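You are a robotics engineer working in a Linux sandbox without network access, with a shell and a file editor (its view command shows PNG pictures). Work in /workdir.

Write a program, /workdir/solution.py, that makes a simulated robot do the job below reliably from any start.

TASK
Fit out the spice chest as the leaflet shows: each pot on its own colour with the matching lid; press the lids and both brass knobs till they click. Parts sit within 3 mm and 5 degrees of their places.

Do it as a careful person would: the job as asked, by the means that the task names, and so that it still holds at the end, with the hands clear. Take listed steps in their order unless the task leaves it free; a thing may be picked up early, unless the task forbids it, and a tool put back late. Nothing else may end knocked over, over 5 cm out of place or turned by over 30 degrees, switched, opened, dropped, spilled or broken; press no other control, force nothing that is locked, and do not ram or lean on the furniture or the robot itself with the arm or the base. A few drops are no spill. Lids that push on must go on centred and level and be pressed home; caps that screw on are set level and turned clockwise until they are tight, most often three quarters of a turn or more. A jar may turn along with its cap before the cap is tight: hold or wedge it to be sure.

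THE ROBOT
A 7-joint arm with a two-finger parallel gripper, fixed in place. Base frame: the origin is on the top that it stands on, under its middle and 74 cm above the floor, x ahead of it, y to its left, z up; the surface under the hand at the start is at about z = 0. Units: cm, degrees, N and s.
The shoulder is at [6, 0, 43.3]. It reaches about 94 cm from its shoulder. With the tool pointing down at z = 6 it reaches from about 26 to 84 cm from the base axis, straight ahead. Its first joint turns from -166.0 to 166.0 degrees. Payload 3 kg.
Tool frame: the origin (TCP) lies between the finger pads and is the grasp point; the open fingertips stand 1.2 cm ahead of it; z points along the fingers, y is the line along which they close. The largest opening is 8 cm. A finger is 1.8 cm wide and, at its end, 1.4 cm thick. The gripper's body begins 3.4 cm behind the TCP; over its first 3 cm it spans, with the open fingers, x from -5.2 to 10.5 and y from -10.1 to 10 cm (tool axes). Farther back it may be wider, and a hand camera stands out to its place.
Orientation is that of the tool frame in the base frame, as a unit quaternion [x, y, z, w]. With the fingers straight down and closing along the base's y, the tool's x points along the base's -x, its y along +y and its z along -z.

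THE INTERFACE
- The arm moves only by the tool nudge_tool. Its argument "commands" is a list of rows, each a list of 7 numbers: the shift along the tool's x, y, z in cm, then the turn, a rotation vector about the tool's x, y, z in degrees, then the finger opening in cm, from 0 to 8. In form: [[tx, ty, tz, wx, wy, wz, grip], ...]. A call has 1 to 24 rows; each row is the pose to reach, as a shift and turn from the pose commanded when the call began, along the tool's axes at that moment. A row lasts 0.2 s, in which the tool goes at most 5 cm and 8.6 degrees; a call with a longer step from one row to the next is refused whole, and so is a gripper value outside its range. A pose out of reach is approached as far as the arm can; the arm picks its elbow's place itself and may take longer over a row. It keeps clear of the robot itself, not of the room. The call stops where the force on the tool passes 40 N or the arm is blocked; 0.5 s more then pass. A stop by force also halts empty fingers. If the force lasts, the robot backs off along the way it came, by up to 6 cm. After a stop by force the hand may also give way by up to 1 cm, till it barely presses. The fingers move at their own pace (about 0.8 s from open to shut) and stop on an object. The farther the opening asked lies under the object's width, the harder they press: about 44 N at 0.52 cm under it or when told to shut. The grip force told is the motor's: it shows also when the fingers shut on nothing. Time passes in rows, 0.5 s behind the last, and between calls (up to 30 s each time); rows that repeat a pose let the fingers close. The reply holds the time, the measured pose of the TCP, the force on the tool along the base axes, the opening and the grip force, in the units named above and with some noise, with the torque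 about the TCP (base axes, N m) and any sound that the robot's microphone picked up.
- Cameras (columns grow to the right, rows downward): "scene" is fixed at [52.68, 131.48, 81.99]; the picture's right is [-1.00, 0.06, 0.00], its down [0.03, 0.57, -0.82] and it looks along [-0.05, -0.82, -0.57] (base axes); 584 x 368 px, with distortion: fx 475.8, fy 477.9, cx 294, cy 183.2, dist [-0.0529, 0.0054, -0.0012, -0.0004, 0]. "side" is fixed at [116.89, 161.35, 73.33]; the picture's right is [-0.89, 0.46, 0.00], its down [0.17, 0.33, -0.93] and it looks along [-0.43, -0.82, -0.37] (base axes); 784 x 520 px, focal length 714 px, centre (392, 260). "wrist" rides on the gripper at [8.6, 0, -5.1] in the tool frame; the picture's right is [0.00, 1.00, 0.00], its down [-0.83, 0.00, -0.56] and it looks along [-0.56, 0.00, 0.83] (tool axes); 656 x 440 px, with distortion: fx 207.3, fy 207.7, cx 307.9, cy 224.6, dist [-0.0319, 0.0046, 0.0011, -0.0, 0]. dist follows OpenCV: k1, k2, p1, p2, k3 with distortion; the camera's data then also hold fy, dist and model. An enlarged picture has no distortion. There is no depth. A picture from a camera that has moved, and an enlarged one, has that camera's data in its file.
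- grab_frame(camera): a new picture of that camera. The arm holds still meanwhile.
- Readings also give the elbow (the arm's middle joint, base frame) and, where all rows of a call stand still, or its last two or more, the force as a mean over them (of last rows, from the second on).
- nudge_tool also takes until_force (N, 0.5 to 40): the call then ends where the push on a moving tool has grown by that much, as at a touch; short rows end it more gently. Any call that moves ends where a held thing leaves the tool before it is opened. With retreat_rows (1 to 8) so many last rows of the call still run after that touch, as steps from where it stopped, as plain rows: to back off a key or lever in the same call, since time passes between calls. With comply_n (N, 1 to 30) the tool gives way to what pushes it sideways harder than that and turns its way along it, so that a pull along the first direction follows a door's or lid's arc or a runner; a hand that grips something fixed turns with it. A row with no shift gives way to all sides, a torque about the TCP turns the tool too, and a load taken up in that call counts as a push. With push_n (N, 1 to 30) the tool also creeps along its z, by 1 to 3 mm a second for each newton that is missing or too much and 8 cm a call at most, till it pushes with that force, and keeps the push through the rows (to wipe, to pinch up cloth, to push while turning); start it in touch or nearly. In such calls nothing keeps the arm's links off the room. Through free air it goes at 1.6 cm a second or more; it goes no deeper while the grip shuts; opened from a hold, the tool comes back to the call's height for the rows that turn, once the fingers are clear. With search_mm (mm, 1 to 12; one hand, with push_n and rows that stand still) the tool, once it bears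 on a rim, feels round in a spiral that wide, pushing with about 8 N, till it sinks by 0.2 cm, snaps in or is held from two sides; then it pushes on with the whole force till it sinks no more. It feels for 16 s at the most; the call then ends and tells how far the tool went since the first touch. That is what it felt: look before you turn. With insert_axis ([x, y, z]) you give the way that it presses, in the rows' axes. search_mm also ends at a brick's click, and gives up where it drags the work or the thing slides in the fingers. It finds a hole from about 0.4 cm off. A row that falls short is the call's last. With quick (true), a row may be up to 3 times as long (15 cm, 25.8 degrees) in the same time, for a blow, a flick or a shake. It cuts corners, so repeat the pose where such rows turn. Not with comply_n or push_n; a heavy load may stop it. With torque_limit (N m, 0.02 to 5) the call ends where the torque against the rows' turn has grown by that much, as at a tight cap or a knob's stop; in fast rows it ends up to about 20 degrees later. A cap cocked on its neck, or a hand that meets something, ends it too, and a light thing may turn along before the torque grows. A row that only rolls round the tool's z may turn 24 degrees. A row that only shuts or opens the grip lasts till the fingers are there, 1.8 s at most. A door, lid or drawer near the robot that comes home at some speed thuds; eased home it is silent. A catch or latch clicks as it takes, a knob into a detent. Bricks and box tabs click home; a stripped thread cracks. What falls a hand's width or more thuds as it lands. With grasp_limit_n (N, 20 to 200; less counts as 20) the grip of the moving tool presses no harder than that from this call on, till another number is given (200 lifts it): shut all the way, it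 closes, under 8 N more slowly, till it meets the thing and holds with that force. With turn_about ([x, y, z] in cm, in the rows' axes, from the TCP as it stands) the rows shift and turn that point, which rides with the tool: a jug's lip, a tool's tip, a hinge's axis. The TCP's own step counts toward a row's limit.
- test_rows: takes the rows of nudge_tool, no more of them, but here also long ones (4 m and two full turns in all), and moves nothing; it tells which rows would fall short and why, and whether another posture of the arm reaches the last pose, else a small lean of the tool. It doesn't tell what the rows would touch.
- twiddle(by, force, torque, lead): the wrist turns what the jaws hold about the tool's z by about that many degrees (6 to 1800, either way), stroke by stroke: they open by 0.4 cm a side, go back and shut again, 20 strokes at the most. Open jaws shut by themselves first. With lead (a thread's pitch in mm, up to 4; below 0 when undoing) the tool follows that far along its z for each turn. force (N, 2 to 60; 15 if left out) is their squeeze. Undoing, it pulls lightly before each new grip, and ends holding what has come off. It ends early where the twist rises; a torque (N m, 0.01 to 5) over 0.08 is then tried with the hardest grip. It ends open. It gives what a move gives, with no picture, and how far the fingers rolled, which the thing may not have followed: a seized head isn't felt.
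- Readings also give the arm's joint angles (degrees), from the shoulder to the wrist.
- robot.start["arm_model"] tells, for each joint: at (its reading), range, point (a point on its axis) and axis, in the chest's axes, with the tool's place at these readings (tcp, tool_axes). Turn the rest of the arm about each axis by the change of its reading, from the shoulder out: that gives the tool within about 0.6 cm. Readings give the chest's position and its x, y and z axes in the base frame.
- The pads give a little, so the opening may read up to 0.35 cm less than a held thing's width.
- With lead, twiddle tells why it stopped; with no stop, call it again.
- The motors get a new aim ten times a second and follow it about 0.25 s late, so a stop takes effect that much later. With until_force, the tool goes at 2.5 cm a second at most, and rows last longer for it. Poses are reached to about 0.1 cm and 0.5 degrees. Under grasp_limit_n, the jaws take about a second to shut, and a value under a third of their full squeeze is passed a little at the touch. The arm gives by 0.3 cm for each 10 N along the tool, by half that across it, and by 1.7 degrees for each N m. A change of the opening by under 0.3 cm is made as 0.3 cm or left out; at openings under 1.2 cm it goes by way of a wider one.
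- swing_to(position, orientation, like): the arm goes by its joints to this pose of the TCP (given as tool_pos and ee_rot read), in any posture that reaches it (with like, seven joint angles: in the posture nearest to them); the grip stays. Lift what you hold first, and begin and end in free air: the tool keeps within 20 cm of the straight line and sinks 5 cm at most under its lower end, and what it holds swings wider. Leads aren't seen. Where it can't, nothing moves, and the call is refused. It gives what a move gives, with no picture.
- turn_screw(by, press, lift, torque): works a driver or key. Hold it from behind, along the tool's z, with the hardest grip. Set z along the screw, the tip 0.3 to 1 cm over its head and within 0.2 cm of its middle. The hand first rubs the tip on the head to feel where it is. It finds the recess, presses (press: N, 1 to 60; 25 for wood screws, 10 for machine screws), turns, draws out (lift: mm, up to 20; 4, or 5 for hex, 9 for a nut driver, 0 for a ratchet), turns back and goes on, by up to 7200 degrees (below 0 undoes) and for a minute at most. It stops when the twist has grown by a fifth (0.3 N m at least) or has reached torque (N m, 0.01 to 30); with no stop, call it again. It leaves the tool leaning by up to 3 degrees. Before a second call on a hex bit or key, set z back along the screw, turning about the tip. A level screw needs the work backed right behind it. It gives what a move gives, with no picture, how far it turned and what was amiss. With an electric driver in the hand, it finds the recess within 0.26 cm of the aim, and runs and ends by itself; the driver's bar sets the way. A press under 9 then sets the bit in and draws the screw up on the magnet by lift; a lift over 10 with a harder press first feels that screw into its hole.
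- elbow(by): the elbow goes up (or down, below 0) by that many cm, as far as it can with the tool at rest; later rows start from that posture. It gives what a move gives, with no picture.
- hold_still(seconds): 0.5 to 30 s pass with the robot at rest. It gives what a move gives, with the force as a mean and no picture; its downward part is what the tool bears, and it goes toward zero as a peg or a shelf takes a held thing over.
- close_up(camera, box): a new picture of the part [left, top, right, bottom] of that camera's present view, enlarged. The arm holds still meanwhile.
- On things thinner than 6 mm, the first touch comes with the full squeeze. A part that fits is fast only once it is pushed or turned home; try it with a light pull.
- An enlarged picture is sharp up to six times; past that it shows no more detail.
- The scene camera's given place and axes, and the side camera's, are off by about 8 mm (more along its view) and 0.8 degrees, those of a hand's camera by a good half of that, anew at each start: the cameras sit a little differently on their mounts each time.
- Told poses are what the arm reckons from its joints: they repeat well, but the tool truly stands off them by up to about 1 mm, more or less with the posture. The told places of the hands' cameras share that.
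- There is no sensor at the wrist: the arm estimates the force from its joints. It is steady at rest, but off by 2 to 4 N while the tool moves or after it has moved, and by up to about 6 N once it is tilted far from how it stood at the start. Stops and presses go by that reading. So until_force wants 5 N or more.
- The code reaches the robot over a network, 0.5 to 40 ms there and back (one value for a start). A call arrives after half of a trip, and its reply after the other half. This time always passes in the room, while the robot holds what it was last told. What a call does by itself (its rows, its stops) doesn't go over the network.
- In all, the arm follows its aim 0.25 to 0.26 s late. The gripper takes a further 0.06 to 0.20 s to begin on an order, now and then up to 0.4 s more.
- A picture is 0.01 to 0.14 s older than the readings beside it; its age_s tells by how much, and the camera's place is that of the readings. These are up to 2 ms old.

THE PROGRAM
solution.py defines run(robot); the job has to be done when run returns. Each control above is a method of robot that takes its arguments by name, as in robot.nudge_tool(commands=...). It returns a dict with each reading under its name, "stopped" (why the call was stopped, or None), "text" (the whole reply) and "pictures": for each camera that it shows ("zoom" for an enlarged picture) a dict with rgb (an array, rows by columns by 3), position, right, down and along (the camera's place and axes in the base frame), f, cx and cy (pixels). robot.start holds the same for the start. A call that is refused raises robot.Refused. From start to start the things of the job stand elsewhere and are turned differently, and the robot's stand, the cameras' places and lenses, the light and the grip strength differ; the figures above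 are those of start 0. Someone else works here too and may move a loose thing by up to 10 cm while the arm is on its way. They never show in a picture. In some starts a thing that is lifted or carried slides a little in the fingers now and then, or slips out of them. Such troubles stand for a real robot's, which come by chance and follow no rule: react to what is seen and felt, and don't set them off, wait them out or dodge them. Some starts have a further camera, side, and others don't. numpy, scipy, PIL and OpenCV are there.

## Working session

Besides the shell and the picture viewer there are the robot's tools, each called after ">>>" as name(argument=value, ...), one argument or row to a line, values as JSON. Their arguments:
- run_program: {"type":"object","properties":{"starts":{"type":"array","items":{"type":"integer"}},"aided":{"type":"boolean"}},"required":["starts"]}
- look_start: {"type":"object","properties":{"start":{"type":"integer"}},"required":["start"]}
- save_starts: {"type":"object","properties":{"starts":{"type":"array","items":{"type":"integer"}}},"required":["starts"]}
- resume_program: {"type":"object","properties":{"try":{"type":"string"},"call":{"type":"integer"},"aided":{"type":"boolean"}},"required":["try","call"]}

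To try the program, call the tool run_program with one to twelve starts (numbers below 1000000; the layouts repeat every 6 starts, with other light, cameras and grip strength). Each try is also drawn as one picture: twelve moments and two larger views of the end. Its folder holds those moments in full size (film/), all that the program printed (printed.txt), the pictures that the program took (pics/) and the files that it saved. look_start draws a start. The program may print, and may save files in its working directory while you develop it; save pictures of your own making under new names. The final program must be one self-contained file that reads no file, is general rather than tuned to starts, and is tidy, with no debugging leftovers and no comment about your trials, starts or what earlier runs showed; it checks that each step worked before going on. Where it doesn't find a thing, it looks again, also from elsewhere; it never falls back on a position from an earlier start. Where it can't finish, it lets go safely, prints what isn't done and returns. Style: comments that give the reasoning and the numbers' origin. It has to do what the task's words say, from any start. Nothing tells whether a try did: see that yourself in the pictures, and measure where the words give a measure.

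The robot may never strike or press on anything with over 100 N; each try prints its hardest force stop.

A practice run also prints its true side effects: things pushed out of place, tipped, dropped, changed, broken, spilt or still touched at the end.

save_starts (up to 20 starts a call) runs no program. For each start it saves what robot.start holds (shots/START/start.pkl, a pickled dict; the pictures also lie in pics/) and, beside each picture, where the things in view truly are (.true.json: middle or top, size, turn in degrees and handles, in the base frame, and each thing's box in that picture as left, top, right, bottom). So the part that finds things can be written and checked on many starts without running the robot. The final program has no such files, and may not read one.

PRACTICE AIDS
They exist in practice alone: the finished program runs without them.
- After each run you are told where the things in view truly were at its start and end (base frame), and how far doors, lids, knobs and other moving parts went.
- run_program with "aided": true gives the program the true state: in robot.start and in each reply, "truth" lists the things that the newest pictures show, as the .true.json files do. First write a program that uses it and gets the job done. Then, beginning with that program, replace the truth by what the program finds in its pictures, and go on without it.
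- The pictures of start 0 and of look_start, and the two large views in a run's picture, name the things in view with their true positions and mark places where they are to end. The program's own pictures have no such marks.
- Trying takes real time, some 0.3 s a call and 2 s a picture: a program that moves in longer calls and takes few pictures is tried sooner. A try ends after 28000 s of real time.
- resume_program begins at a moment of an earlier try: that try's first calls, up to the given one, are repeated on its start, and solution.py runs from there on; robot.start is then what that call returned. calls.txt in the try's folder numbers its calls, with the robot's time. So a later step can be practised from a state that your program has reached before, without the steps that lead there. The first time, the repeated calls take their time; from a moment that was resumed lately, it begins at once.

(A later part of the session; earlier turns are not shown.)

```bash
cd /workdir; cat src/e_job.py
```

```text
# ---------------------------------------------------------------------------------- handling

class Handling(NamedTuple):
    """How a kind of part is taken and put in."""
    opening: float      # of the fingers round it
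    tips: float         # the fingertips' height over the part's foot
    ledges: tuple       # the heights over its seat at which it can catch on something
    tight: float        # the height over its seat below which it has to be pushed
    slack: float        # how exactly it has to be lined up
    leans: tuple        # the hand's leans that may be used


LEANS = (0, -3, -10, 10, -20, 20, -28, 28, 35, 42, 48, 54)
HANDLING = {
    LONG: Handling(2.0, 1.8, (2.2,), 0.45, 0.04, (0,)),
    SHORT: Handling(2.0, 1.8, (3.2, 2.2, 1.6), 0.45, 0.04, (0,)),
    POT: Handling(6.0, 3.6, (3.2,), 0.45, 0.07, LEANS),
    LID: Handling(3.0, 1.05, (0.6,), 0.45, 0.05, LEANS),
    COVER: Handling(3.8, 5.7, (4.3, 1.8), 0.45, 0.08, (0, 10, -10)),
    KNOB: Handling(3.2, 0.75, (PIN_HEIGHT,), 0.9, 0.05, LEANS),
}


class Pinch(NamedTuple):
    """A place at which a part can be taken when it has fallen, or the usual grasp can't be had."""
    z: float            # of the pads' middle on the part
    width: float
    x: float = 0.0
    roll: float = 0.0   # of the pads' line about the part's x
    risk: float = 0.0   # a cost for a hold in which it may turn or slip
    above: float = 0.0  # by how much the hand stays higher than that


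# A pot at the very end of the arm's reach is taken short of its middle, and a knob in one of the
# rack's grooves by what stands out of it.
PINCHES = {POT: [Pinch(z, 4.8) for z in (0.5, 1.8, 3.2, 4.5)] + [Pinch(2.5, 5.0, roll=90, risk=6)]
           + [Pinch(4.5, 4.8, x * side, risk=60 * x) for x in (1.0, 1.5, 2.0) for side in SIDES],
           KNOB: [Pinch(1.2, 1.8), Pinch(0.87, 1.75, roll=90)]
           + [Pinch(0.87, 1.8, roll=roll, risk=15 * above, above=above) for above in (1.1, 1.3, 1.5) for roll in (0, 90)],
           LID: [Pinch(0.75, 4.9), Pinch(1.9, 1.6)], COVER: [Pinch(6.6, 2.2)],
           LONG: [Pinch(z, 0.5, x) for x in spaced(-9, 9, 1.5) for z in (0.1, 0.9, 2.3, 3.1)]
           + [Pinch(1.6, 3.2, x, 90 + askew, abs(askew) / 4)
              for x in spaced(-9, 9, 1.5) for askew in spaced(-26, 26, 13)]}
PINCHES[SHORT] = [pinch for pinch in PINCHES[LONG] if abs(pinch.x) < SHORT.radius]
# How a part may be let go on its way back to upright: pitch, roll and a cost for what is then left to do.
# From the small angles it tips upright by itself. A divider that lies flat has to be stood on end first.
RESTS = {POT: [(0, 0, 0), (15, 0, 3), (25, 0, 8), (90, 0, 40), (115, 0, 45), (180, 0, 90)],
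         LID: [(0, 0, 0), (20, 0, 1), (40, 0, 2), (55, 0, 4), (66, 0, 10), (146, 0, 80), (180, 0, 120)],
         LONG: [(0, 0, 0), (90, 0, 40), (-90, 0, 40), (0, 90, 80), (0, -90, 80)], COVER: [(0, 0, 0)]}
RESTS[SHORT], RESTS[KNOB] = RESTS[LONG], RESTS[POT]

NUDGES = [(0, 0), (2, 0), (-2, 0), (0, 2), (0, -2), (3, 3), (-3, -3), (3, -3), (-3, 3), (6, 0), (-6, 0)]
AWKWARD = 8.0           # a saving in cost that is worth setting a thing down and taking it anew
TOUCH = 9.0             # the force reading is off by up to 6 N
STAND_OFF = 7.0         # from this far back the hand camera has the grasp point in mid picture
BACK = frame((0, 0, -STAND_OFF))


class Plan(NamedTuple):
    """A way of carrying a thing."""
    cost: float = np.inf
    grasp: np.ndarray = None        # the tool's pose on the thing
    hold: np.ndarray = None         # the thing's pose in the tool once the fingers have closed
    opening: float = 0.0
    watched: bool = True            # whether the camera can tell how it sits in the fingers
    seat: np.ndarray = None


def cheapest(plans):
    return min(plans, key=lambda plan: plan.cost, default=Plan())


def turns(shape, step=15):
    """The turns after which a shape looks the same."""
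    return [upright(0, 0, 0, turn) for turn in range(0, 360, shape.period or step)]


def off_table(tool, opening):
    """The tool's pose, raised as far as needed to keep the fingertips just off the table."""
    tips = apply(tool, [(0.9 * x, (opening / 2 + 1.4) * y, 1.2) for x in SIDES for y in SIDES])
    return raised(tool, max(0, 0.16 - tips[:, 2].min()))


def is_handy(tool):
    """Whether the hand leans by 72 degrees at most, and by 45 at most where it rolls or dips the camera's side."""
    return tool[2, 2] < -0.3 and tool[2, 0] > -0.71 and abs(tool[2, 1]) < 0.71


def fits_between(thing, tool, opening, width):
    """Whether the open hand is clear of a thing, and both pads bear on it once they have closed to its width."""
    pads = ([(x, s * (width / 2 - 0.3), z) for x in (-0.7, 0, 0.7) for z in spaced(-0.4, 1.1, 0.3)] for s in SIDES)
    return (all(thing.distance(apply(tool, pad)).min() < 0 for pad in pads)
            and thing.distance(apply(tool, hand_shape(round(opening, 1)).skin)).min() > 0.25)


class Planner:
    """Chooses how to take a thing and how to turn it, so that the hand has room at both ends of the way."""

    def __init__(self, scene):
        self.scene, self.arm = scene, scene.arm
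        self.failed = []                      # tool poses at which the hand couldn't get round a thing

    def crowding(self, thing, tool, opening):
        """How hemmed in the hand is by other things; infinite where it is too near one. The table is known best."""
        skin = hand_shape(round(opening, 1)).skin
        points, margins = apply(tool, skin), np.where(skin[:, 2] > -3.3, 0.15, 0.45)      # the fingers', the body's
        gaps = np.array([2 * points[:, 2]] + [other.distance(points) for other in self.scene.known(thing, *thing.riders)
                                              if apart(other.pose, tool) < other.shape.radius + 16])
        return ((margins / gaps).max(axis=1) ** 2).sum() if gaps.min() > 0.15 else np.inf

    def effort(self, thing, tool, opening):
        """The cost of working on a thing with the hand there, and of drawing back from it."""
        crowding = self.crowding(thing, tool, opening)
        if np.isinf(crowding) or np.isinf(self.crowding(thing, tool @ BACK, opening)):
            return np.inf
        failures = sum(norm((tool @ BACK - other @ BACK)[:, 3]) < 0.3 for other in self.failed)
        eye = (tool @ self.scene.camera.mount)[:3, 3]
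        blind = any(other.shape.hides(other.pose, [tool[:3, 3]], eye, 0) for other in self.scene.known(thing)
                    if apart(other.pose, tool) < other.shape.radius + 9)
        return 4 * crowding + 10 * (blind + failures) + max(self.arm.strain(tool), self.arm.strain(tool @ BACK))

    def aimed(self, thing, plan, seats):
        """The plan, ending at the best of these seats."""
        costs = [self.effort(thing, off_table(seat @ inverse(plan.hold), plan.opening), plan.opening) for seat in seats]
        return cheapest(plan._replace(cost=plan.cost + cost, seat=seat) for cost, seat in zip(costs, seats))

    def grasps(self, thing, lean, cost):
        """The ways of taking an upright thing with that lean."""
        how = HANDLING[thing.shape]
        sin, cos = np.sin(np.radians(lean)), np.cos(np.radians(lean))
        # The pads' middle (0.3 past the TCP) lies on the part's axis, their lowest corner at `tips`.
        tool, rolls = hand_pose((0.3 * sin, 0, how.tips + 1.2 * cos + 0.9 * abs(sin)), 0, lean), (0,)
        if thing.shape in DIVIDERS:
            # With its end just past the camera, a divider shows exactly where that end is. Next
            # to the leaflet the hand rolls away, and the divider leans over in its rack.
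            tool[0, 3] = self.scene.camera.mount[0, 3] + 0.5 - thing.shape.radius
            rolls = (0, -4, 4, -7, 7, -10, 10)
        for turn in turns(thing.shape):
            for roll in rolls:
                grasp = frame(turn=(roll, 0, 0)) @ turn @ tool
                effort = self.effort(thing, thing.pose @ grasp, how.opening)
                yield Plan(cost + abs(roll) / 4 + effort, grasp, inverse(turn @ tool), how.opening)

    def can_grasp(self, thing):
        plans = (plan for lean in HANDLING[thing.shape].leans for plan in self.grasps(thing, lean, 0))
        return tilt_of(thing.pose) < 4 and any(np.isfinite(plan.cost) for plan in plans)

    def carry(self, thing, seat):
        """The best plan that brings an upright thing to a seat."""
        plan, seats = Plan(), [seat @ turn for turn in turns(thing.shape)]
        for lean in HANDLING[thing.shape].leans:
            cost = max(lean / 12, -lean / 5)               # leaning back, the camera sees things too flatly
            taking = cheapest(self.grasps(thing, lean, cost) if cost + 0.5 < plan.cost else ())
            if taking.cost < plan.cost:
                plan = cheapest([plan, self.aimed(thing, taking, seats)])
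        return plan

    def stop_over(self, thing, seat):
        """A free spot on which to take a thing anew, if no grasp suits both its place and its seat."""
        direct = self.carry(thing, seat).cost
        for spot in self.scene.free_spots(thing) if direct > AWKWARD else ():
            legs = self.carry(thing, spot), self.carry(Thing(thing.shape, spot), seat)
            if max(leg.cost for leg in legs) + AWKWARD < direct and self.scene.has_room(thing, spot, 2):
                return spot
        return None

    def put_aside(self, thing):
        """The best plan that brings an upright thing to a free spot elsewhere."""
        return cheapest(self.carry(thing, spot) for spot in self.scene.free_spots(thing)
                        if apart(spot, thing.pose) > 8 and self.scene.has_room(thing, spot, 2))

    def pinches(self, thing):
        """The ways of taking a thing that lies any way up."""
        shape = thing.shape
        for (z, width, x, roll, risk, above), spin in product(PINCHES[shape], range(0, 180, shape.period or 15)):
            pads = raised(thing.pose @ upright(0, 0, 0, spin) @ frame((x, 0, z), (roll, 0, 0)), above)
            opening = width + 1.3
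            for side, angle in product((0, 180), range(0, 360, 6)) if not (spin and roll) else ():
                tool = off_table(pads @ upright(0, 0, 0, side) @ frame(turn=(0, angle, 0)) @ frame(-0.3 * UP), opening)
                if is_handy(tool) and fits_between(thing, tool, opening, width):
                    # Held off its middle, a thing may turn in the fingers; a rolled hand is awkward.
                    cost = risk + np.hypot(x / 2, z - shape.height / 2) + 10 * abs(tool[2, 1])
                    yield Plan(cost, inverse(thing.pose) @ tool, inverse(tool) @ thing.pose, opening, False)

    def parkings(self, thing, rest):
        """Seats on the bare table for a thing that is tipped as at this pose."""
        scene, shape = self.scene, thing.shape
        rest = frame((*-shape.middle(rest)[:2], -shape.lowest(rest))) @ rest
        seats = [spot @ upright(0, 0, 0, yaw) @ rest for spot in scene.free_spots(thing) for yaw in range(0, 360, 30)]
        seats = [seat for seat in seats if scene.has_room(thing, seat, 2)]
        if tilt_of(rest) <= 80:
            return seats
        # Should it roll or topple, that is along its y axis, and there has to be table.
        seats = [seat for seat in seats if scene.inland(apply(seat, [(0, -10, 0), (0, 10, 0)])).min() > -3] or seats
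        # What is left lying will be taken anew from the side of its top, so the hand needs room there.
        tools = [hand_pose(shape.middle(seat) + 1.5 * UP, heading(seat[:, 2]), 52) for seat in seats]
        return [seat for seat, tool in zip(seats, tools) if self.effort(thing, tool, 6) < AWKWARD] or seats

    def turn_up(self, thing):
        """The best plan that turns a fallen thing upright, or as far that way as the hand can lean."""
        @lru_cache(maxsize=None)
        def effort(index):
            return self.effort(thing, thing.pose @ takings[index].grasp, takings[index].opening)

        takings, plan = sorted(self.pinches(thing), key=lambda taking: taking.cost), Plan()
        for pitch, roll, left in RESTS[thing.shape]:
            rest = thing.shape.lying(pitch, roll)
            seats = self.parkings(thing, rest) if left < plan.cost else ()
            for index, taking in enumerate(takings):
                cost = left + taking.cost
                if cost + 1 < plan.cost and is_handy(rest @ taking.grasp) and cost + effort(index) + 1 < plan.cost:
                    plan = cheapest([plan, self.aimed(thing, taking._replace(cost=cost + effort(index)), seats)])
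        return plan


class Hand:
    """Takes things, carries them and puts them down, watching what it holds."""

    def __init__(self, scene, planner):
        self.scene, self.planner, self.arm = scene, planner, scene.arm
        self.load = self.plan = None
        self.hold = self.firm = None          # the load's pose in the tool: as last seen, and since it last slid

    def holds(self):
        return self.load is not None and self.arm.opening > 0.25      # half the thinnest part

    def feel_hold(self):
        if self.load and not self.holds():
            raise Trouble("it slipped out of the fingers")

    def travel(self, goal):
        """Swings the hand to a pose by the lowest way that passes well clear of everything."""
        arm, carried, clear = self.arm, [], 2
        if self.load:
            self.load.shift_to(arm.pose @ self.hold)
            carried, clear = [self.load, *self.load.riders], clear if self.plan.watched else 5
        things = self.scene.known(*carried)
        skin = np.vstack([arm.hand.shape.skin[::3], *(apply(inverse(arm.pose), thing.skin[::2]) for thing in carried)])

        def gaps(joints):
            points = apply(arm.forward(joints)[0], skin)
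            lowest = points[:, 2].min()
            return np.array([lowest] + [thing.distance(points).min() if top + 1.5 * clear > lowest else 1.5 * clear
                                        for thing, top in zip(things, tops)])

        def over(pose, like, level):
            """A posture above a pose; near the stand it lies farther out, where the arm is folded less tightly."""
            pose = raised(pose, max(0, level - pose[2, 3]))
            outward = toward(heading(pose[:3, 3] - arm.shoulder))
            postures = (arm.posture(frame(out * outward) @ pose, like) for out in range(0, 20, 3))
            return next((joints for joints in postures if joints is not None and joints[3] < 158), None)

        last, tops = arm.posture(goal), [thing.skin[:, 2].max() for thing in things]
        if last is None:
            raise Trouble("it is out of reach")
        # Where the way begins or ends close to something, it only must not come much closer.
        margins = np.minimum(clear, 0.7 * np.minimum(gaps(arm.joints), gaps(last)) - 0.1)
        for level in (0, *range(10, 40, 3)):
            ends = [(pose, like) for pose, like in ((arm.pose, arm.joints), (goal, last)) if pose[2, 3] < level]
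            way = [arm.joints, *(over(*end, level) for end in ends), last]
            if all(joints is not None for joints in way) and all(
                    (gaps(joints) > margins).all() for leg in zip(way, way[1:]) for joints in np.linspace(*leg, 25)):
                log('   way', level)
                if all(arm.swing(arm.forward(joints)[0], joints) for joints in way[1:-1]) and arm.swing(goal, last):
                    return
                self.feel_hold()
                raise Trouble("the arm was stopped on its way")
        raise Trouble("there is no clear way")

    def close_in(self, thing, goal):
        """Goes from the stand-off to the grasp. Comes back if it is stopped, or the thing isn't between the fingers."""
        arm, thought = self.arm, thing.pose
        if arm.can_reach(goal):
            arm.move(goal @ frame((0, 0, -3.5)), goal, pace=0.5, until_force=12)
            if is_near(arm.pose, goal) and self.scene.locate(thing, NEARLY_STANDING) and is_near(thought, thing.pose):
                return True
            arm.move(goal @ BACK)
        self.planner.failed.append(goal)
        return False

    def reach_for(self, thing, make_plan):
        """Brings the open fingers round a thing, and returns the plan by which it did."""
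        scene, tilt = self.scene, tilt_of(thing.pose)
        for _ in range(4):
            plan = make_plan()
            if np.isinf(plan.cost):
                raise Cramped("there is no room for the hand")
            log('PLAN', thing.name, P(thing.pose), '%.1f' % plan.cost, P(plan.seat), P(plan.seat @ inverse(plan.hold)), P(thing.pose @ plan.grasp))
            self.arm.set_grip(plan.opening)
            self.travel(thing.pose @ plan.grasp @ BACK)
            # Someone may have moved it, or its neighbours, since it was last seen.
            thought = thing.pose
            scene.review(scene.camera.look())
            if not scene.missing() and not scene.locate(thing):
                scene.lose(thing)
            if scene.missing() or abs(tilt_of(thing.pose) - tilt) > 8:
                raise Trouble("things aren't as they were last seen")
            if is_near(thought, thing.pose) and self.close_in(thing, off_table(thing.pose @ plan.grasp, plan.opening)):
                return plan
        raise Trouble("the fingers can't get round it")

    def take(self, thing, make_plan):
        arm = self.arm
        self.plan = self.reach_for(thing, make_plan)
        self.load, self.hold, self.firm = thing, self.plan.hold, self.plan.hold
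        self.scene.lift(thing)
        arm.set_grip(0)
        if not self.holds():
            self.planner.failed.append(arm.aim)
        self.see_hold()
        if thing.shape in DIVIDERS:            # still standing, it shows what later looks are compared with
            self.firm = self.hold
        # Low things may stand under the stand's plate, so they leave the way the hand came.
        arm.move(arm.aim @ BACK if thing.middle[2] < 1.4 else raised(arm.aim, STAND_OFF), pace=1.5)
        self.check_hold()

    def see_hold(self):
        """Looks how the load sits in the fingers, and tells whether it has slid."""
        thing, tool, camera = self.load, self.arm.pose, self.scene.camera
        self.feel_hold()
        thing.shift_to(tool @ self.firm)
        if not self.plan.watched:
            return False
        if thing.shape in DIVIDERS:
            pose, slid = fit_held_divider(camera.look, thing.shape, thing.pose, camera.eye)
        else:
            pose, slid = fit_held(camera.look(thing.skin), thing.shape, thing.pose, self.scene.before(thing))
            self.firm = inverse(tool) @ pose if slid else self.firm
        thing.shift_to(pose)
        self.hold = inverse(tool) @ pose
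        log('HOLD', offset(np.eye(4), self.hold @ inverse(self.plan.hold)), P(pose))
        return slid

    def check_hold(self):
        """Makes sure that the load can still be put in. How a divider has slid can't be told exactly."""
        thing, plan = self.load, self.plan
        if self.see_hold() and (thing.shape in DIVIDERS
                                or np.isinf(self.planner.effort(thing, plan.seat @ inverse(self.hold), plan.opening))):
            raise Trouble("it has slid in the fingers")

    def bring_over(self, anchor):
        """Carries the load to above its seat, and looks where the base is, and the pot or pin if one takes it."""
        scene = self.scene
        over = raised(self.plan.seat, HANDLING[self.load.shape].ledges[0]) @ inverse(self.hold)
        self.travel(over @ BACK)
        self.check_hold()
        if not scene.locate(scene.base, NEARLY_LEVEL):
            raise Trouble("the base isn't where it was")
        if anchor in scene.pins:
            # Brass on brass may not show; then it goes by the chest.
            if not scene.locate(anchor) and not scene.locate(scene.cover):
                raise Trouble("the chest isn't where it was")
        elif anchor:
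            scene.confirm(anchor)
        self.arm.move(raised(over, self.arm.aim[2, 3] - over[2, 3]))

    def line_up(self, seat, height):
        """Brings the load, as it is seen in the fingers, upright to that height over its seat."""
        thing = self.load
        seat = nearest(thing.shape, seat, thing.pose)
        foot = thing.shape.skin[thing.shape.skin[:, 2] < 0.1]
        for _ in range(4):
            self.arm.settle(raised(seat, height) @ inverse(self.hold))
            self.check_hold()
            miss = norm((apply(seat, foot) - apply(thing.pose, foot))[:, :2], axis=1).max()
            log('MISS %.3f' % miss, offset(thing.pose, seat))
            if miss < HANDLING[thing.shape].slack and tilt_of(thing.pose) < 1.5:
                break

    def height_over(self, seat):
        """How far the load's highest-standing part still is from its seat."""
        return (self.load.skin[:, 2] - self.load.shape.skin[:, 2]).max() - seat[2, 3]

    def feel_down(self, depth, last_stretch=0.7):
        """Goes down by that much, or till it touches."""
        arm, goal = self.arm, raised(self.arm.aim, -depth)
        # A stop takes 0.3 s and a touch grows by 10 N a millimetre, so the last stretch goes slowly.
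        if depth < last_stretch + 0.2 or arm.move(raised(goal, last_stretch), pace=0.2, until_force=TOUCH):
            arm.move(goal, pace=0.07, until_force=TOUCH)

    def lower(self, seat, height):
        """Lowers the load to that height over the seat, and returns the height at which it stops."""
        self.feel_down(self.load.pose[2, 3] - seat[2, 3] - height)
        self.see_hold()
        log('LEDGE', '%.1f %.2f' % (height, self.height_over(seat) - height))
        return self.height_over(seat)

    def sink(self, seat):
        """Lowers the load past each ledge. Where it catches, it is lifted and offered again a little aside."""
        how = HANDLING[self.load.shape]
        ahead, self.arm.clicked = how.ledges, False
        for x, y in NUDGES:
            self.line_up(seat @ upright(x * how.slack, y * how.slack), ahead[0] + 0.3)
            passed = all(self.lower(seat, ledge - 0.4) < ledge - 0.15 for ledge in ahead)
            if self.arm.clicked or passed and self.lower(seat, -0.2) < how.tight:
                return
            ahead = [ledge for ledge in how.ledges if ledge < self.height_over(seat) + 0.3] or how.ledges[-1:]
            self.arm.move(raised(self.arm.aim, ahead[0] + 0.7 - self.height_over(seat)), pace=0.5)
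        raise Trouble("it won't go in")

    def push(self, *forces, pace=0.07):
        """Pushes down, harder each time, till there is a click. A push fit takes up to 25 N."""
        for force in forces:
            if not self.arm.clicked:
                # The arm gives by 0.3 cm for each 10 N, and eases off by itself after a stop.
                self.arm.move(raised(self.arm.aim, -0.5 - 0.03 * force), pace=pace, until_force=force)

    def press_home(self, thing):
        """Pushes on a thing's top with the closed fingertips, since a weak grip slides down a tight part."""
        tools = [thing.pose @ turn @ hand_pose(thing.shape.height * UP, 0, lean) @ frame(-1.2 * UP)
                 for lean in LEANS if abs(lean) <= 20 for turn in turns(thing.shape)]
        efforts = [self.planner.effort(thing, tool, 0) + (180 - tilt_of(tool)) / 2 for tool in tools]
        if np.isfinite(min(efforts)):
            tool = tools[np.argmin(efforts)]
            self.arm.set_grip(0)
            self.travel(tool @ BACK)
            self.arm.settle(raised(tool, 1.5))
            self.feel_down(1.5, last_stretch=1.5)
            self.push(16, 28, 36, pace=0.035)  # fingertips give less than a grip does
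            self.arm.move(tool @ BACK)

    def let_go(self):
        arm = self.arm
        if self.holds():
            if arm.force[2] > TOUCH:           # else the hand would spring down as the fingers open
                arm.move(raised(arm.aim, arm.force[2] / 150), pace=0.05)
            arm.set_grip(self.plan.opening)
        self.load = None
        arm.move(arm.aim @ BACK)

    def set_down(self):
        """Sets the load on the table at the plan's seat, by touch, so it doesn't matter how it hangs."""
        arm, thing, plan = self.arm, self.load, self.plan
        self.travel(raised(off_table(plan.seat @ inverse(plan.hold), plan.opening), STAND_OFF))
        height = STAND_OFF
        # The long divider stands on end only within 1.4 degrees of plumb, so that is trued up by eye.
        for height in (3, 1.5) if thing.shape in DIVIDERS and abs(plan.seat[2, 0]) > 0.9 else ():
            thing.shift_to(arm.pose @ self.hold)
            found = fit_tumbled(self.scene.camera.look(thing.skin), thing.shape, thing.pose, ())
            log('PLUMB', Q(thing.shape, found.pose), '%.2f' % found.score, offset(plan.seat, found.pose))
            if found.score > PLAIN and norm(offset(thing.pose, found.pose)[3:]) < 20:
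                self.hold = inverse(arm.pose) @ found.pose
            arm.settle(raised(plan.seat, height) @ inverse(self.hold))
        self.feel_down(height + 0.4, last_stretch=2.5)
        self.feel_hold()
        self.let_go()
        thing.shift_to(plan.seat)
        thing.fallen, thing.lead = True, 0.06
        if not self.scene.locate(thing):
            self.scene.lose(thing)

    def free(self):
        """After a trouble: rises, and sets down what it still holds."""
        arm, thing = self.arm, self.load
        if thing:
            thing.shift_to(arm.pose @ self.hold)
            arm.move(raised(arm.aim, STAND_OFF * (arm.pose[2, 3] < 20)), pace=1.0)
            if self.holds():
                seats = self.planner.parkings(thing, self.plan.seat)
                plan = self.planner.aimed(thing, self.plan._replace(cost=0), seats)
                if np.isinf(plan.cost):
                    raise Trouble("there is nowhere to set it down")
                self.plan = plan
                self.set_down()
            else:
                self.load, thing.fallen = None, True
                self.scene.lose(thing)
```

```bash
cd /workdir; sed -n 780,835p runs/034_start58/log.txt | cut -c1-220; cat src/f_job.py; cat dev/m8.py
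```

```text
   firm 0.75 0.72 loose 0.80 0.73 v271 
HOLD [ 0.    0.06 -0.06  0.05  0.04 -0.  ] (40.00 11.57 4.97 y-60.08 t0.3)
LEDGE -0.2 0.61
  #585 nudge 15 {'until_force': 16} (39.98 11.50 6.78 y44.9 l-2.8) F [-2.5, 0.8, -1.2] M [-0.3, -0.26, -0.12] op 1.68 36.4 t 932.4  row 6: touch as was asked; the commanded pos {'heard': 'snap'}
  #586 nudge 1  (39.99 11.50 6.88 y44.9 l-2.8) F [-1.4, 1.1, -0.8] M [-0.33, -0.26, -0.18] op 3.17 0.1 t 933.3   
  #587 nudge 3  (39.70 11.34 13.91 y45.0 l-2.9) F [-1.7, -1.0, -2.9] M [-0.19, -0.31, -0.23] op 3.17 0.0 t 934.4   
   fit v272 locate KNOB (40.11 11.70 4.57 y44.87 t0.0) s0.64 v1.00 d [ 0.21  0.    0.    0.   -0.    0.01]
SEATED first knob [ 0.16 -0.02  0.    0.   -0.    0.01]
PLAN second knob (15.45 6.16 -0.00 y-0.00 t0.0) 22.2 (52.84 -0.37 0.00 y30.00 t0.0) (53.05 -0.25 2.18 y30.0 l54.0) (15.69 6.16 2.18 y-0.0 l54.0)
  #589 nudge 1  (39.72 11.33 13.87 y45.0 l-2.8) F [-1.6, -0.8, -3.0] M [-0.21, -0.31, -0.23] op 3.17 0.0 t 944.9   
   way 0
  #590 swing 0  (21.39 6.10 6.27 y0.0 l53.7) F [-1.5, -0.5, -2.8] M [-0.18, -0.02, -0.13] op 3.17 0.0 t 946.9 [ 13  34   0 153  15  46  -2]  
   fit v274 locate KNOB (15.36 6.17 -0.00 y-0.00 t0.0) s0.86 v1.00 d [-0.08  0.01  0.   -0.   -0.    0.  ]
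  #593 test would fall short: row 1 (row 1: the arm would meet the robot's body; short by 0.6 cm and 0.0 degrees; no clear posture reaches the last pose from here
PLAN second knob (15.36 6.17 -0.00 y-0.00 t0.0) 23.4 (52.84 -0.37 0.00 y15.00 t0.0) (53.05 -0.25 2.18 y30.0 l54.0) (15.60 6.24 2.18 y15.0 l54.0)
  #594 nudge 1  (21.33 6.14 6.27 y0.1 l53.8) F [-1.9, -0.6, -2.5] M [-0.18, -0.09, -0.15] op 3.17 0.0 t 949.0   
   way 0
  #595 swing 0  (21.03 7.70 6.26 y14.8 l54.2) F [-2.5, -2.7, -2.0] M [0.0, -0.34, -0.31] op 3.17 0.0 t 950.2 [ 21  35   1 152   7  47   0]  
   fit v276 locate KNOB (15.39 6.17 0.00 y-0.00 t0.0) s0.84 v1.00 d [ 0.03 -0.01  0.   -0.   -0.   -0.  ]
  #598 test every row is in reach
  #599 nudge 15 {'until_force': 12} (15.59 6.20 2.12 y15.0 l54.2) F [-2.4, -1.2, -0.9] M [-0.24, -0.38, -0.2] op 3.17 0.0 t 956.5   
   fit v277 locate KNOB (15.39 6.17 0.00 y-0.00 t0.0) s0.00 v0.00 d [ 0.  0. -0.  0.  0. -0.]
  #601 nudge 1  (15.60 6.20 2.12 y15.0 l54.2) F [-2.5, -1.2, -0.9] M [-0.25, -0.39, -0.2] op 1.68 36.0 t 957.5   
   firm 0.00 0.00 loose 0.00 0.00 v278 
HOLD [-0. -0. -0. -0.  0.  0.] (15.36 6.13 -0.06 y0.00 t0.2)
  #603 nudge 5  (21.14 7.69 6.30 y15.0 l54.0) F [-2.8, -1.7, -3.6] M [-0.31, -0.21, -0.19] op 1.68 35.8 t 959.1   
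   firm 0.85 0.89 loose 0.94 0.89 v279 SLID
HOLD [ 0.14  0.09 -0.04 -0.1  -0.81 -0.26] (20.86 7.72 4.25 y0.09 t0.8)
TROUBLE second knob there is no clear way (21.14 7.69 6.30 y15.0 l54.0) 1.68
  #605 nudge 7  (21.10 7.66 13.30 y15.0 l54.0) F [-1.2, -1.6, -3.0] M [-0.16, -0.11, -0.38] op 1.68 35.3 t 962.0   
TROUBLE second knob there is no clear way (21.10 7.66 13.30 y15.0 l54.0) 1.68
  #606 nudge 7  (21.10 7.70 20.33 y15.0 l54.1) F [-2.1, 1.0, -2.9] M [-0.39, -0.17, -0.03] op 1.68 35.7 t 965.4   
TROUBLE second knob there is no clear way (21.10 7.70 20.33 y15.0 l54.1) 1.68
  #607 nudge 1  (21.11 7.70 20.30 y15.0 l54.1) F [-2.2, 1.1, -2.9] M [-0.39, -0.17, 0.0] op 1.68 35.9 t 967.4   
TROUBLE second knob there is no clear way (21.11 7.70 20.30 y15.0 l54.1) 1.68
  #608 nudge 1  (21.11 7.70 20.30 y15.0 l54.1) F [-2.1, 1.1, -2.8] M [-0.39, -0.18, -0.02] op 1.68 35.6 t 969.3   
TROUBLE second knob there is no clear way (21.11 7.70 20.30 y15.0 l54.1) 1.68
  #609 nudge 1  (21.11 7.70 20.30 y15.0 l54.1) F [-2.4, 1.0, -2.9] M [-0.39, -0.17, -0.01] op 1.68 35.9 t 971.3   
TROUBLE second knob there is no clear way (21.11 7.70 20.30 y15.0 l54.1) 1.68
  #610 nudge 1  (21.11 7.70 20.30 y15.0 l54.1) F [-2.3, 1.1, -2.8] M [-0.39, -0.19, 0.0] op 1.68 36.3 t 973.3   
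TROUBLE second knob there is no clear way (21.11 7.70 20.30 y15.0 l54.1) 1.68
  #611 nudge 1  (21.11 7.70 20.30 y15.0 l54.1) F [-2.3, 0.9, -2.8] M [-0.38, -0.19, -0.01] op 1.68 36.4 t 975.3   
TROUBLE second knob there is no clear way (21.11 7.70 20.30 y15.0 l54.1) 1.68
  #612 nudge 1  (21.11 7.70 20.30 y15.0 l54.1) F [-2.2, 1.1, -2.9] M [-0.39, -0.16, -0.01] op 1.68 36.2 t 977.4   
TROUBLE second knob there is no clear way (21.11 7.70 20.30 y15.0 l54.1) 1.68
  #613 nudge 1  (21.11 7.70 20.30 y15.0 l54.1) F [-2.1, 1.1, -2.9] M [-0.38, -0.16, -0.01] op 1.68 36.0 t 979.5   
TROUBLE second knob there is no clear way (21.11 7.70 20.30 y15.0 l54.1) 1.68
  #614 nudge 1  (21.11 7.70 20.30 y15.0 l54.1) F [-2.3, 0.9, -3.1] M [-0.38, -0.16, -0.02] op 1.68 36.1 t 981.6   
TROUBLE second knob there is no clear way (21.11 7.70 20.30 y15.0 l54.1) 1.68
  #615 nudge 1  (21.11 7.70 20.30 y15.0 l54.1) F [-2.0, 1.1, -2.6] M [-0.38, -0.18, -0.01] op 1.68 36.0 t 983.7   
TROUBLE second knob there is no clear way (21.11 7.70 20.30 y15.0 l54.1) 1.68
  #616 nudge 24 {'until_force': 9.0} (21.10 7.68 18.64 y15.0 l54.1) F [-2.0, -1.0, -1.2] M [-0.23, -0.39, 0.04] op 1.68 36.0 t 990.3   
  #617 nudge 24 {'until_force': 9.0} (21.08 7.69 16.83 y15.0 l54.1) F [-2.5, 0.4, -1.2] M [-0.35, -0.46, 0.2] op 1.68 35.8 t 995.6   
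  #618 nudge 24 {'until_force': 9.0} (21.05 7.66 15.22 y15.0 l54.1) F [-1.2, 0.1, -1.9] M [-0.29, -0.19, 0.1] op 1.68 36.5 t 1000.9   
  #619 nudge 24 {'until_force': 9.0} (21.09 7.66 13.54 y15.0 l54.1) F [-2.7, -0.3, -1.4] M [-0.32, -0.26, -0.01] op 1.68 36.2 t 1006.3   
  #620 nudge 24 {'until_force': 9.0} (21.12 7.63 11.89 y15.0 l54.1) F [-2.9, 0.9, -1.2] M [-0.33, -0.45, 0.22] op 1.68 36.4 t 1011.6   


# --------------------------------------------------------------------------------------- job

class Job:
    """Works through the leaflet, always at the first step that isn't done."""

    def __init__(self, robot):
        self.troubles = (Trouble, robot.Refused)
        self.scene = Scene(Arm(robot))
        self.planner = Planner(self.scene)
        self.hand = Hand(self.scene, self.planner)
        scene = self.scene
        self.order = [*scene.dividers, *scene.pots.values(), *scene.lids.values(), scene.cover, *scene.knobs]
        self.homes = {}                       # each part's pose on the base
        # What each lid and knob has yet to be pressed onto.
        self.unpressed = dict(zip([*scene.lids.values(), *scene.knobs], [*scene.pots.values(), *scene.pins]))
        self.silent = []                      # those that were pressed, but gave no click
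        self.seatings = Counter()
        self.shaken = False                   # whether there was a trouble since the chest was last looked over

    def prepare(self):
        scene = self.scene
        scene.calibrate()
        homes = [upright(0, 0, FLOOR)] + [upright(side * PITCH / 2, 0, FLOOR, 90) for side in SIDES]
        homes += [upright(*scene.spots[colour], z) for z in (FLOOR, FLOOR + POT_HEIGHT - PLUG) for colour in COLOURS]
        homes += [upright(0, 0, WALL_TOP)] + [upright(side * PIN_X, 0, WALL_TOP + TAB) for side in SIDES]
        self.homes = dict(zip(self.order, homes))
        log('CAL', offset(np.eye(4), scene.camera.error), P(scene.base.pose))

    def seat(self, thing):
        """Where a part goes; a lid or knob follows its pot or pin."""
        seat = self.scene.base.pose @ self.homes[thing]
        if thing in self.unpressed:
            seat[:2, 3] = self.unpressed[thing].pose[:2, 3]
        return seat

    def is_in(self, thing):
        return thing in self.scene.fitted and thing not in self.unpressed

    def is_off(self, thing, allowed):
        """Whether a pot, open or under its lid, stands off its spot. Slots and pins leave other parts no such play."""
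        return thing.shape in (POT, LID) and apart(thing.pose, self.seat(thing)) > allowed

    def next_part(self):
        """Of the 3 mm allowed, 0.8 are kept for the camera's error. A pot is centred anew three times at most."""
        return next((thing for thing in self.order
                     if not self.is_in(thing) or self.is_off(thing, 0.22) and self.seatings[thing] < 4), None)

    def put_in(self, thing):
        hand, scene, anchor = self.hand, self.scene, self.unpressed.get(thing)
        hand.take(thing, lambda: self.planner.carry(thing, self.seat(thing)))
        hand.bring_over(anchor)
        seat = self.seat(thing)
        hand.sink(seat)
        if anchor:
            hand.push(16, 28)
        hand.let_go()
        thing.shift_to(seat)
        if anchor and not hand.arm.clicked:
            log('NOTE tips')
            hand.press_home(thing)
            self.silent += [] if hand.arm.clicked else [thing]
        scene.confirm(thing)
        scene.fitted.append(thing)
        self.seatings[thing] += 1
        self.unpressed.pop(thing, None)
        log('SEATED', thing.name, offset(self.seat(thing), thing.pose))
        if anchor in self.order:               # from now on a pot goes with its lid
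            self.order.remove(anchor)
            thing.riders = [anchor]

    def advance(self, thing):
        """Brings a part one step nearer to its place."""
        hand, planner = self.hand, self.planner
        self.scene.survey()
        if not planner.can_grasp(thing):
            hand.take(thing, lambda: planner.turn_up(thing))
            hand.set_down()
        elif thing not in self.scene.fitted and (spot := planner.stop_over(thing, self.seat(thing))) is not None:
            hand.take(thing, lambda: planner.carry(thing, spot))
            hand.set_down()
        else:
            self.put_in(thing)
            if self.next_part() is self.scene.cover:       # a last look at what the cover will shut in
                self.scene.inspect()

    def make_room(self, thing):
        """Puts the nearest loose part that stands within a hand's breadth aside. Tells whether there was one."""
        gaps = {other: other.distance(thing.skin).min() for other in self.order
                if other is not thing and other not in self.scene.fitted and tilt_of(other.pose) < 4}
        for other in sorted(gaps, key=gaps.get):
            if gaps[other] < 9 and np.isfinite(self.planner.put_aside(other).cost):
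                self.hand.take(other, lambda: self.planner.put_aside(other))
                self.hand.set_down()
                return True
        return False

    def work(self):
        """Goes on till all is done, or one part has taken a dozen goes."""
        goes = Counter()
        while (thing := self.next_part()) and goes[thing] < 12:
            try:
                if self.shaken and self.homes:
                    self.hand.free()
                    self.scene.inspect()
                    self.shaken = False
                    continue
                if not self.homes:
                    self.prepare()
                try:
                    self.advance(thing)
                except Cramped:
                    log('CRAMPED', thing.name)
                    if not self.make_room(thing):
                        if thing not in self.scene.fitted:         # a fresh look may show it otherwise
                            self.scene.lose(thing)
                        raise
            except self.troubles as trouble:
                log('TROUBLE', thing.name, trouble, P(self.hand.arm.pose), self.hand.arm.opening)
                print(f"{thing.name}: {trouble}")
                self.shaken = True
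            goes[thing] += 1

    def leave(self):
        """Lowers whatever is still held onto what is under it, and takes the hand away."""
        hand, arm = self.hand, self.hand.arm
        if hand.holds():
            hand.feel_down(arm.pose[2, 3], last_stretch=arm.pose[2, 3])
            hand.let_go()
        arm.move(raised(arm.aim, max(0, 22 - arm.pose[2, 3])))

    def report(self):
        undone = [thing.name for thing in self.order if not self.is_in(thing) or self.is_off(thing, 0.3)]
        undone += [f"{thing.name} (no click)" for thing in self.silent]
        print("Not done: " + ", ".join(undone) if undone else "The spice chest is fitted out.")


def run(robot):
    job = Job(robot)
    try:
        job.work()
    except Missing as missing:
        print(missing)
    job.leave()
    job.report()
from lib import *
import lib
from p2 import setup
def restore(R,n=None,s=None):
    fs=sorted(glob.glob(R.d+'/state*.pkl'),key=lambda f:int(f.split('state')[1][:-4])); st=pickle.load(open(fs[n or 0],'rb'))
    job,S=setup(int(R.d.split('start')[1])%6)
    S.things=[t for t in S.things if t.shape is not RACK]; k=len(S.things)
    for i,(name,sh,pose,fallen,fitted) in enumerate(st['things']):
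        if i>=k: S.things.append(Thing(getattr(lib,sh)))
        t=S.things[i]; t.pose,t.fallen=pose,fallen
        if fitted and t not in S.fitted: S.fitted.append(t)
    rs=[t for t in S.things if t.shape is RACK]; S.rack.pose=upright(*np.mean([t.middle for t in rs],0)[:2],0,yaw_of(rs[0].pose)); S.things=[t for t in S.things if t not in rs]+[S.rack]; S.wall=next(t for t in S.things if t.shape is WALL)
    S.table,S.woods,S.camera.error=st['table'],st['woods'],st['error']; S.arm.joints,S.arm.pose,S.arm.opening=st['joints'],st['pose'],st['opening']
    return job,S
if __name__=='__main__':
  lib.log=lambda *a:print(*a) if a[0]=='FALLEN' else 0
  ims=[]
  for r,s,v,sh,xy,gone in [(24,0,244,SHORT,(37,0),3),(24,0,90,LONG,(38,29),1),(24,2,49,LONG,(50,14),1),(24,4,40,LONG,(50,12),1),(24,3,60,LONG,(40,35),1),(24,5,50,LONG,(38,-32),1),(25,10,63,LONG,(43.8,8.3),1),(25,11,47,LONG,(42,-28),1),(25,9,128,SHORT,(34.5,31.5),2),(25,9,109,SHORT,(34.5,31.5),2),(25,6,75,LONG,None,1),(25,8,75,LONG,None,1)][int(sys.argv[1])::2]:
    R=Run('%03d_start%d'%(r,s)); job,S=setup(s) if r==24 else restore(R)
    if xy is None: xy=sh.middle([f for f in R.F if f[0]==v+1 and f[5]=='tumbled'][0][4][0])[:2]
    D=[S.dividers[0]]+sorted(S.dividers[1:],key=lambda t:-np.sign(gone)*apart(t.pose,S.dividers[0].pose))
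    for t in D[:abs(gone)]: t.pose=None
    V=R.view(v); S.camera.look=lambda p=None:R.view(v); S.arm.pose=V.hand.pose
    t=time.time(); f=S.search_fallen(sh,np.array([*xy,0.])); print(s,v,'%.0fs'%(time.time()-t))
    V.keep_to(np.median(S.woods,axis=0)); im=draw(V,[(sh,f.pose,'%.2f'%f.score,())] if f.pose is not None else []); im[cv2.morphologyEx(V.likely,cv2.MORPH_GRADIENT,np.ones((2,2)))>0]=(255,0,255)
    ims.append(cv2.resize(im,(410,275),interpolation=cv2.INTER_AREA))
  cv2.imwrite('../pics/a%s.png'%sys.argv[1],np.vstack([np.hstack(ims[i:i+3]) for i in (0,3)])[...,::-1])
```

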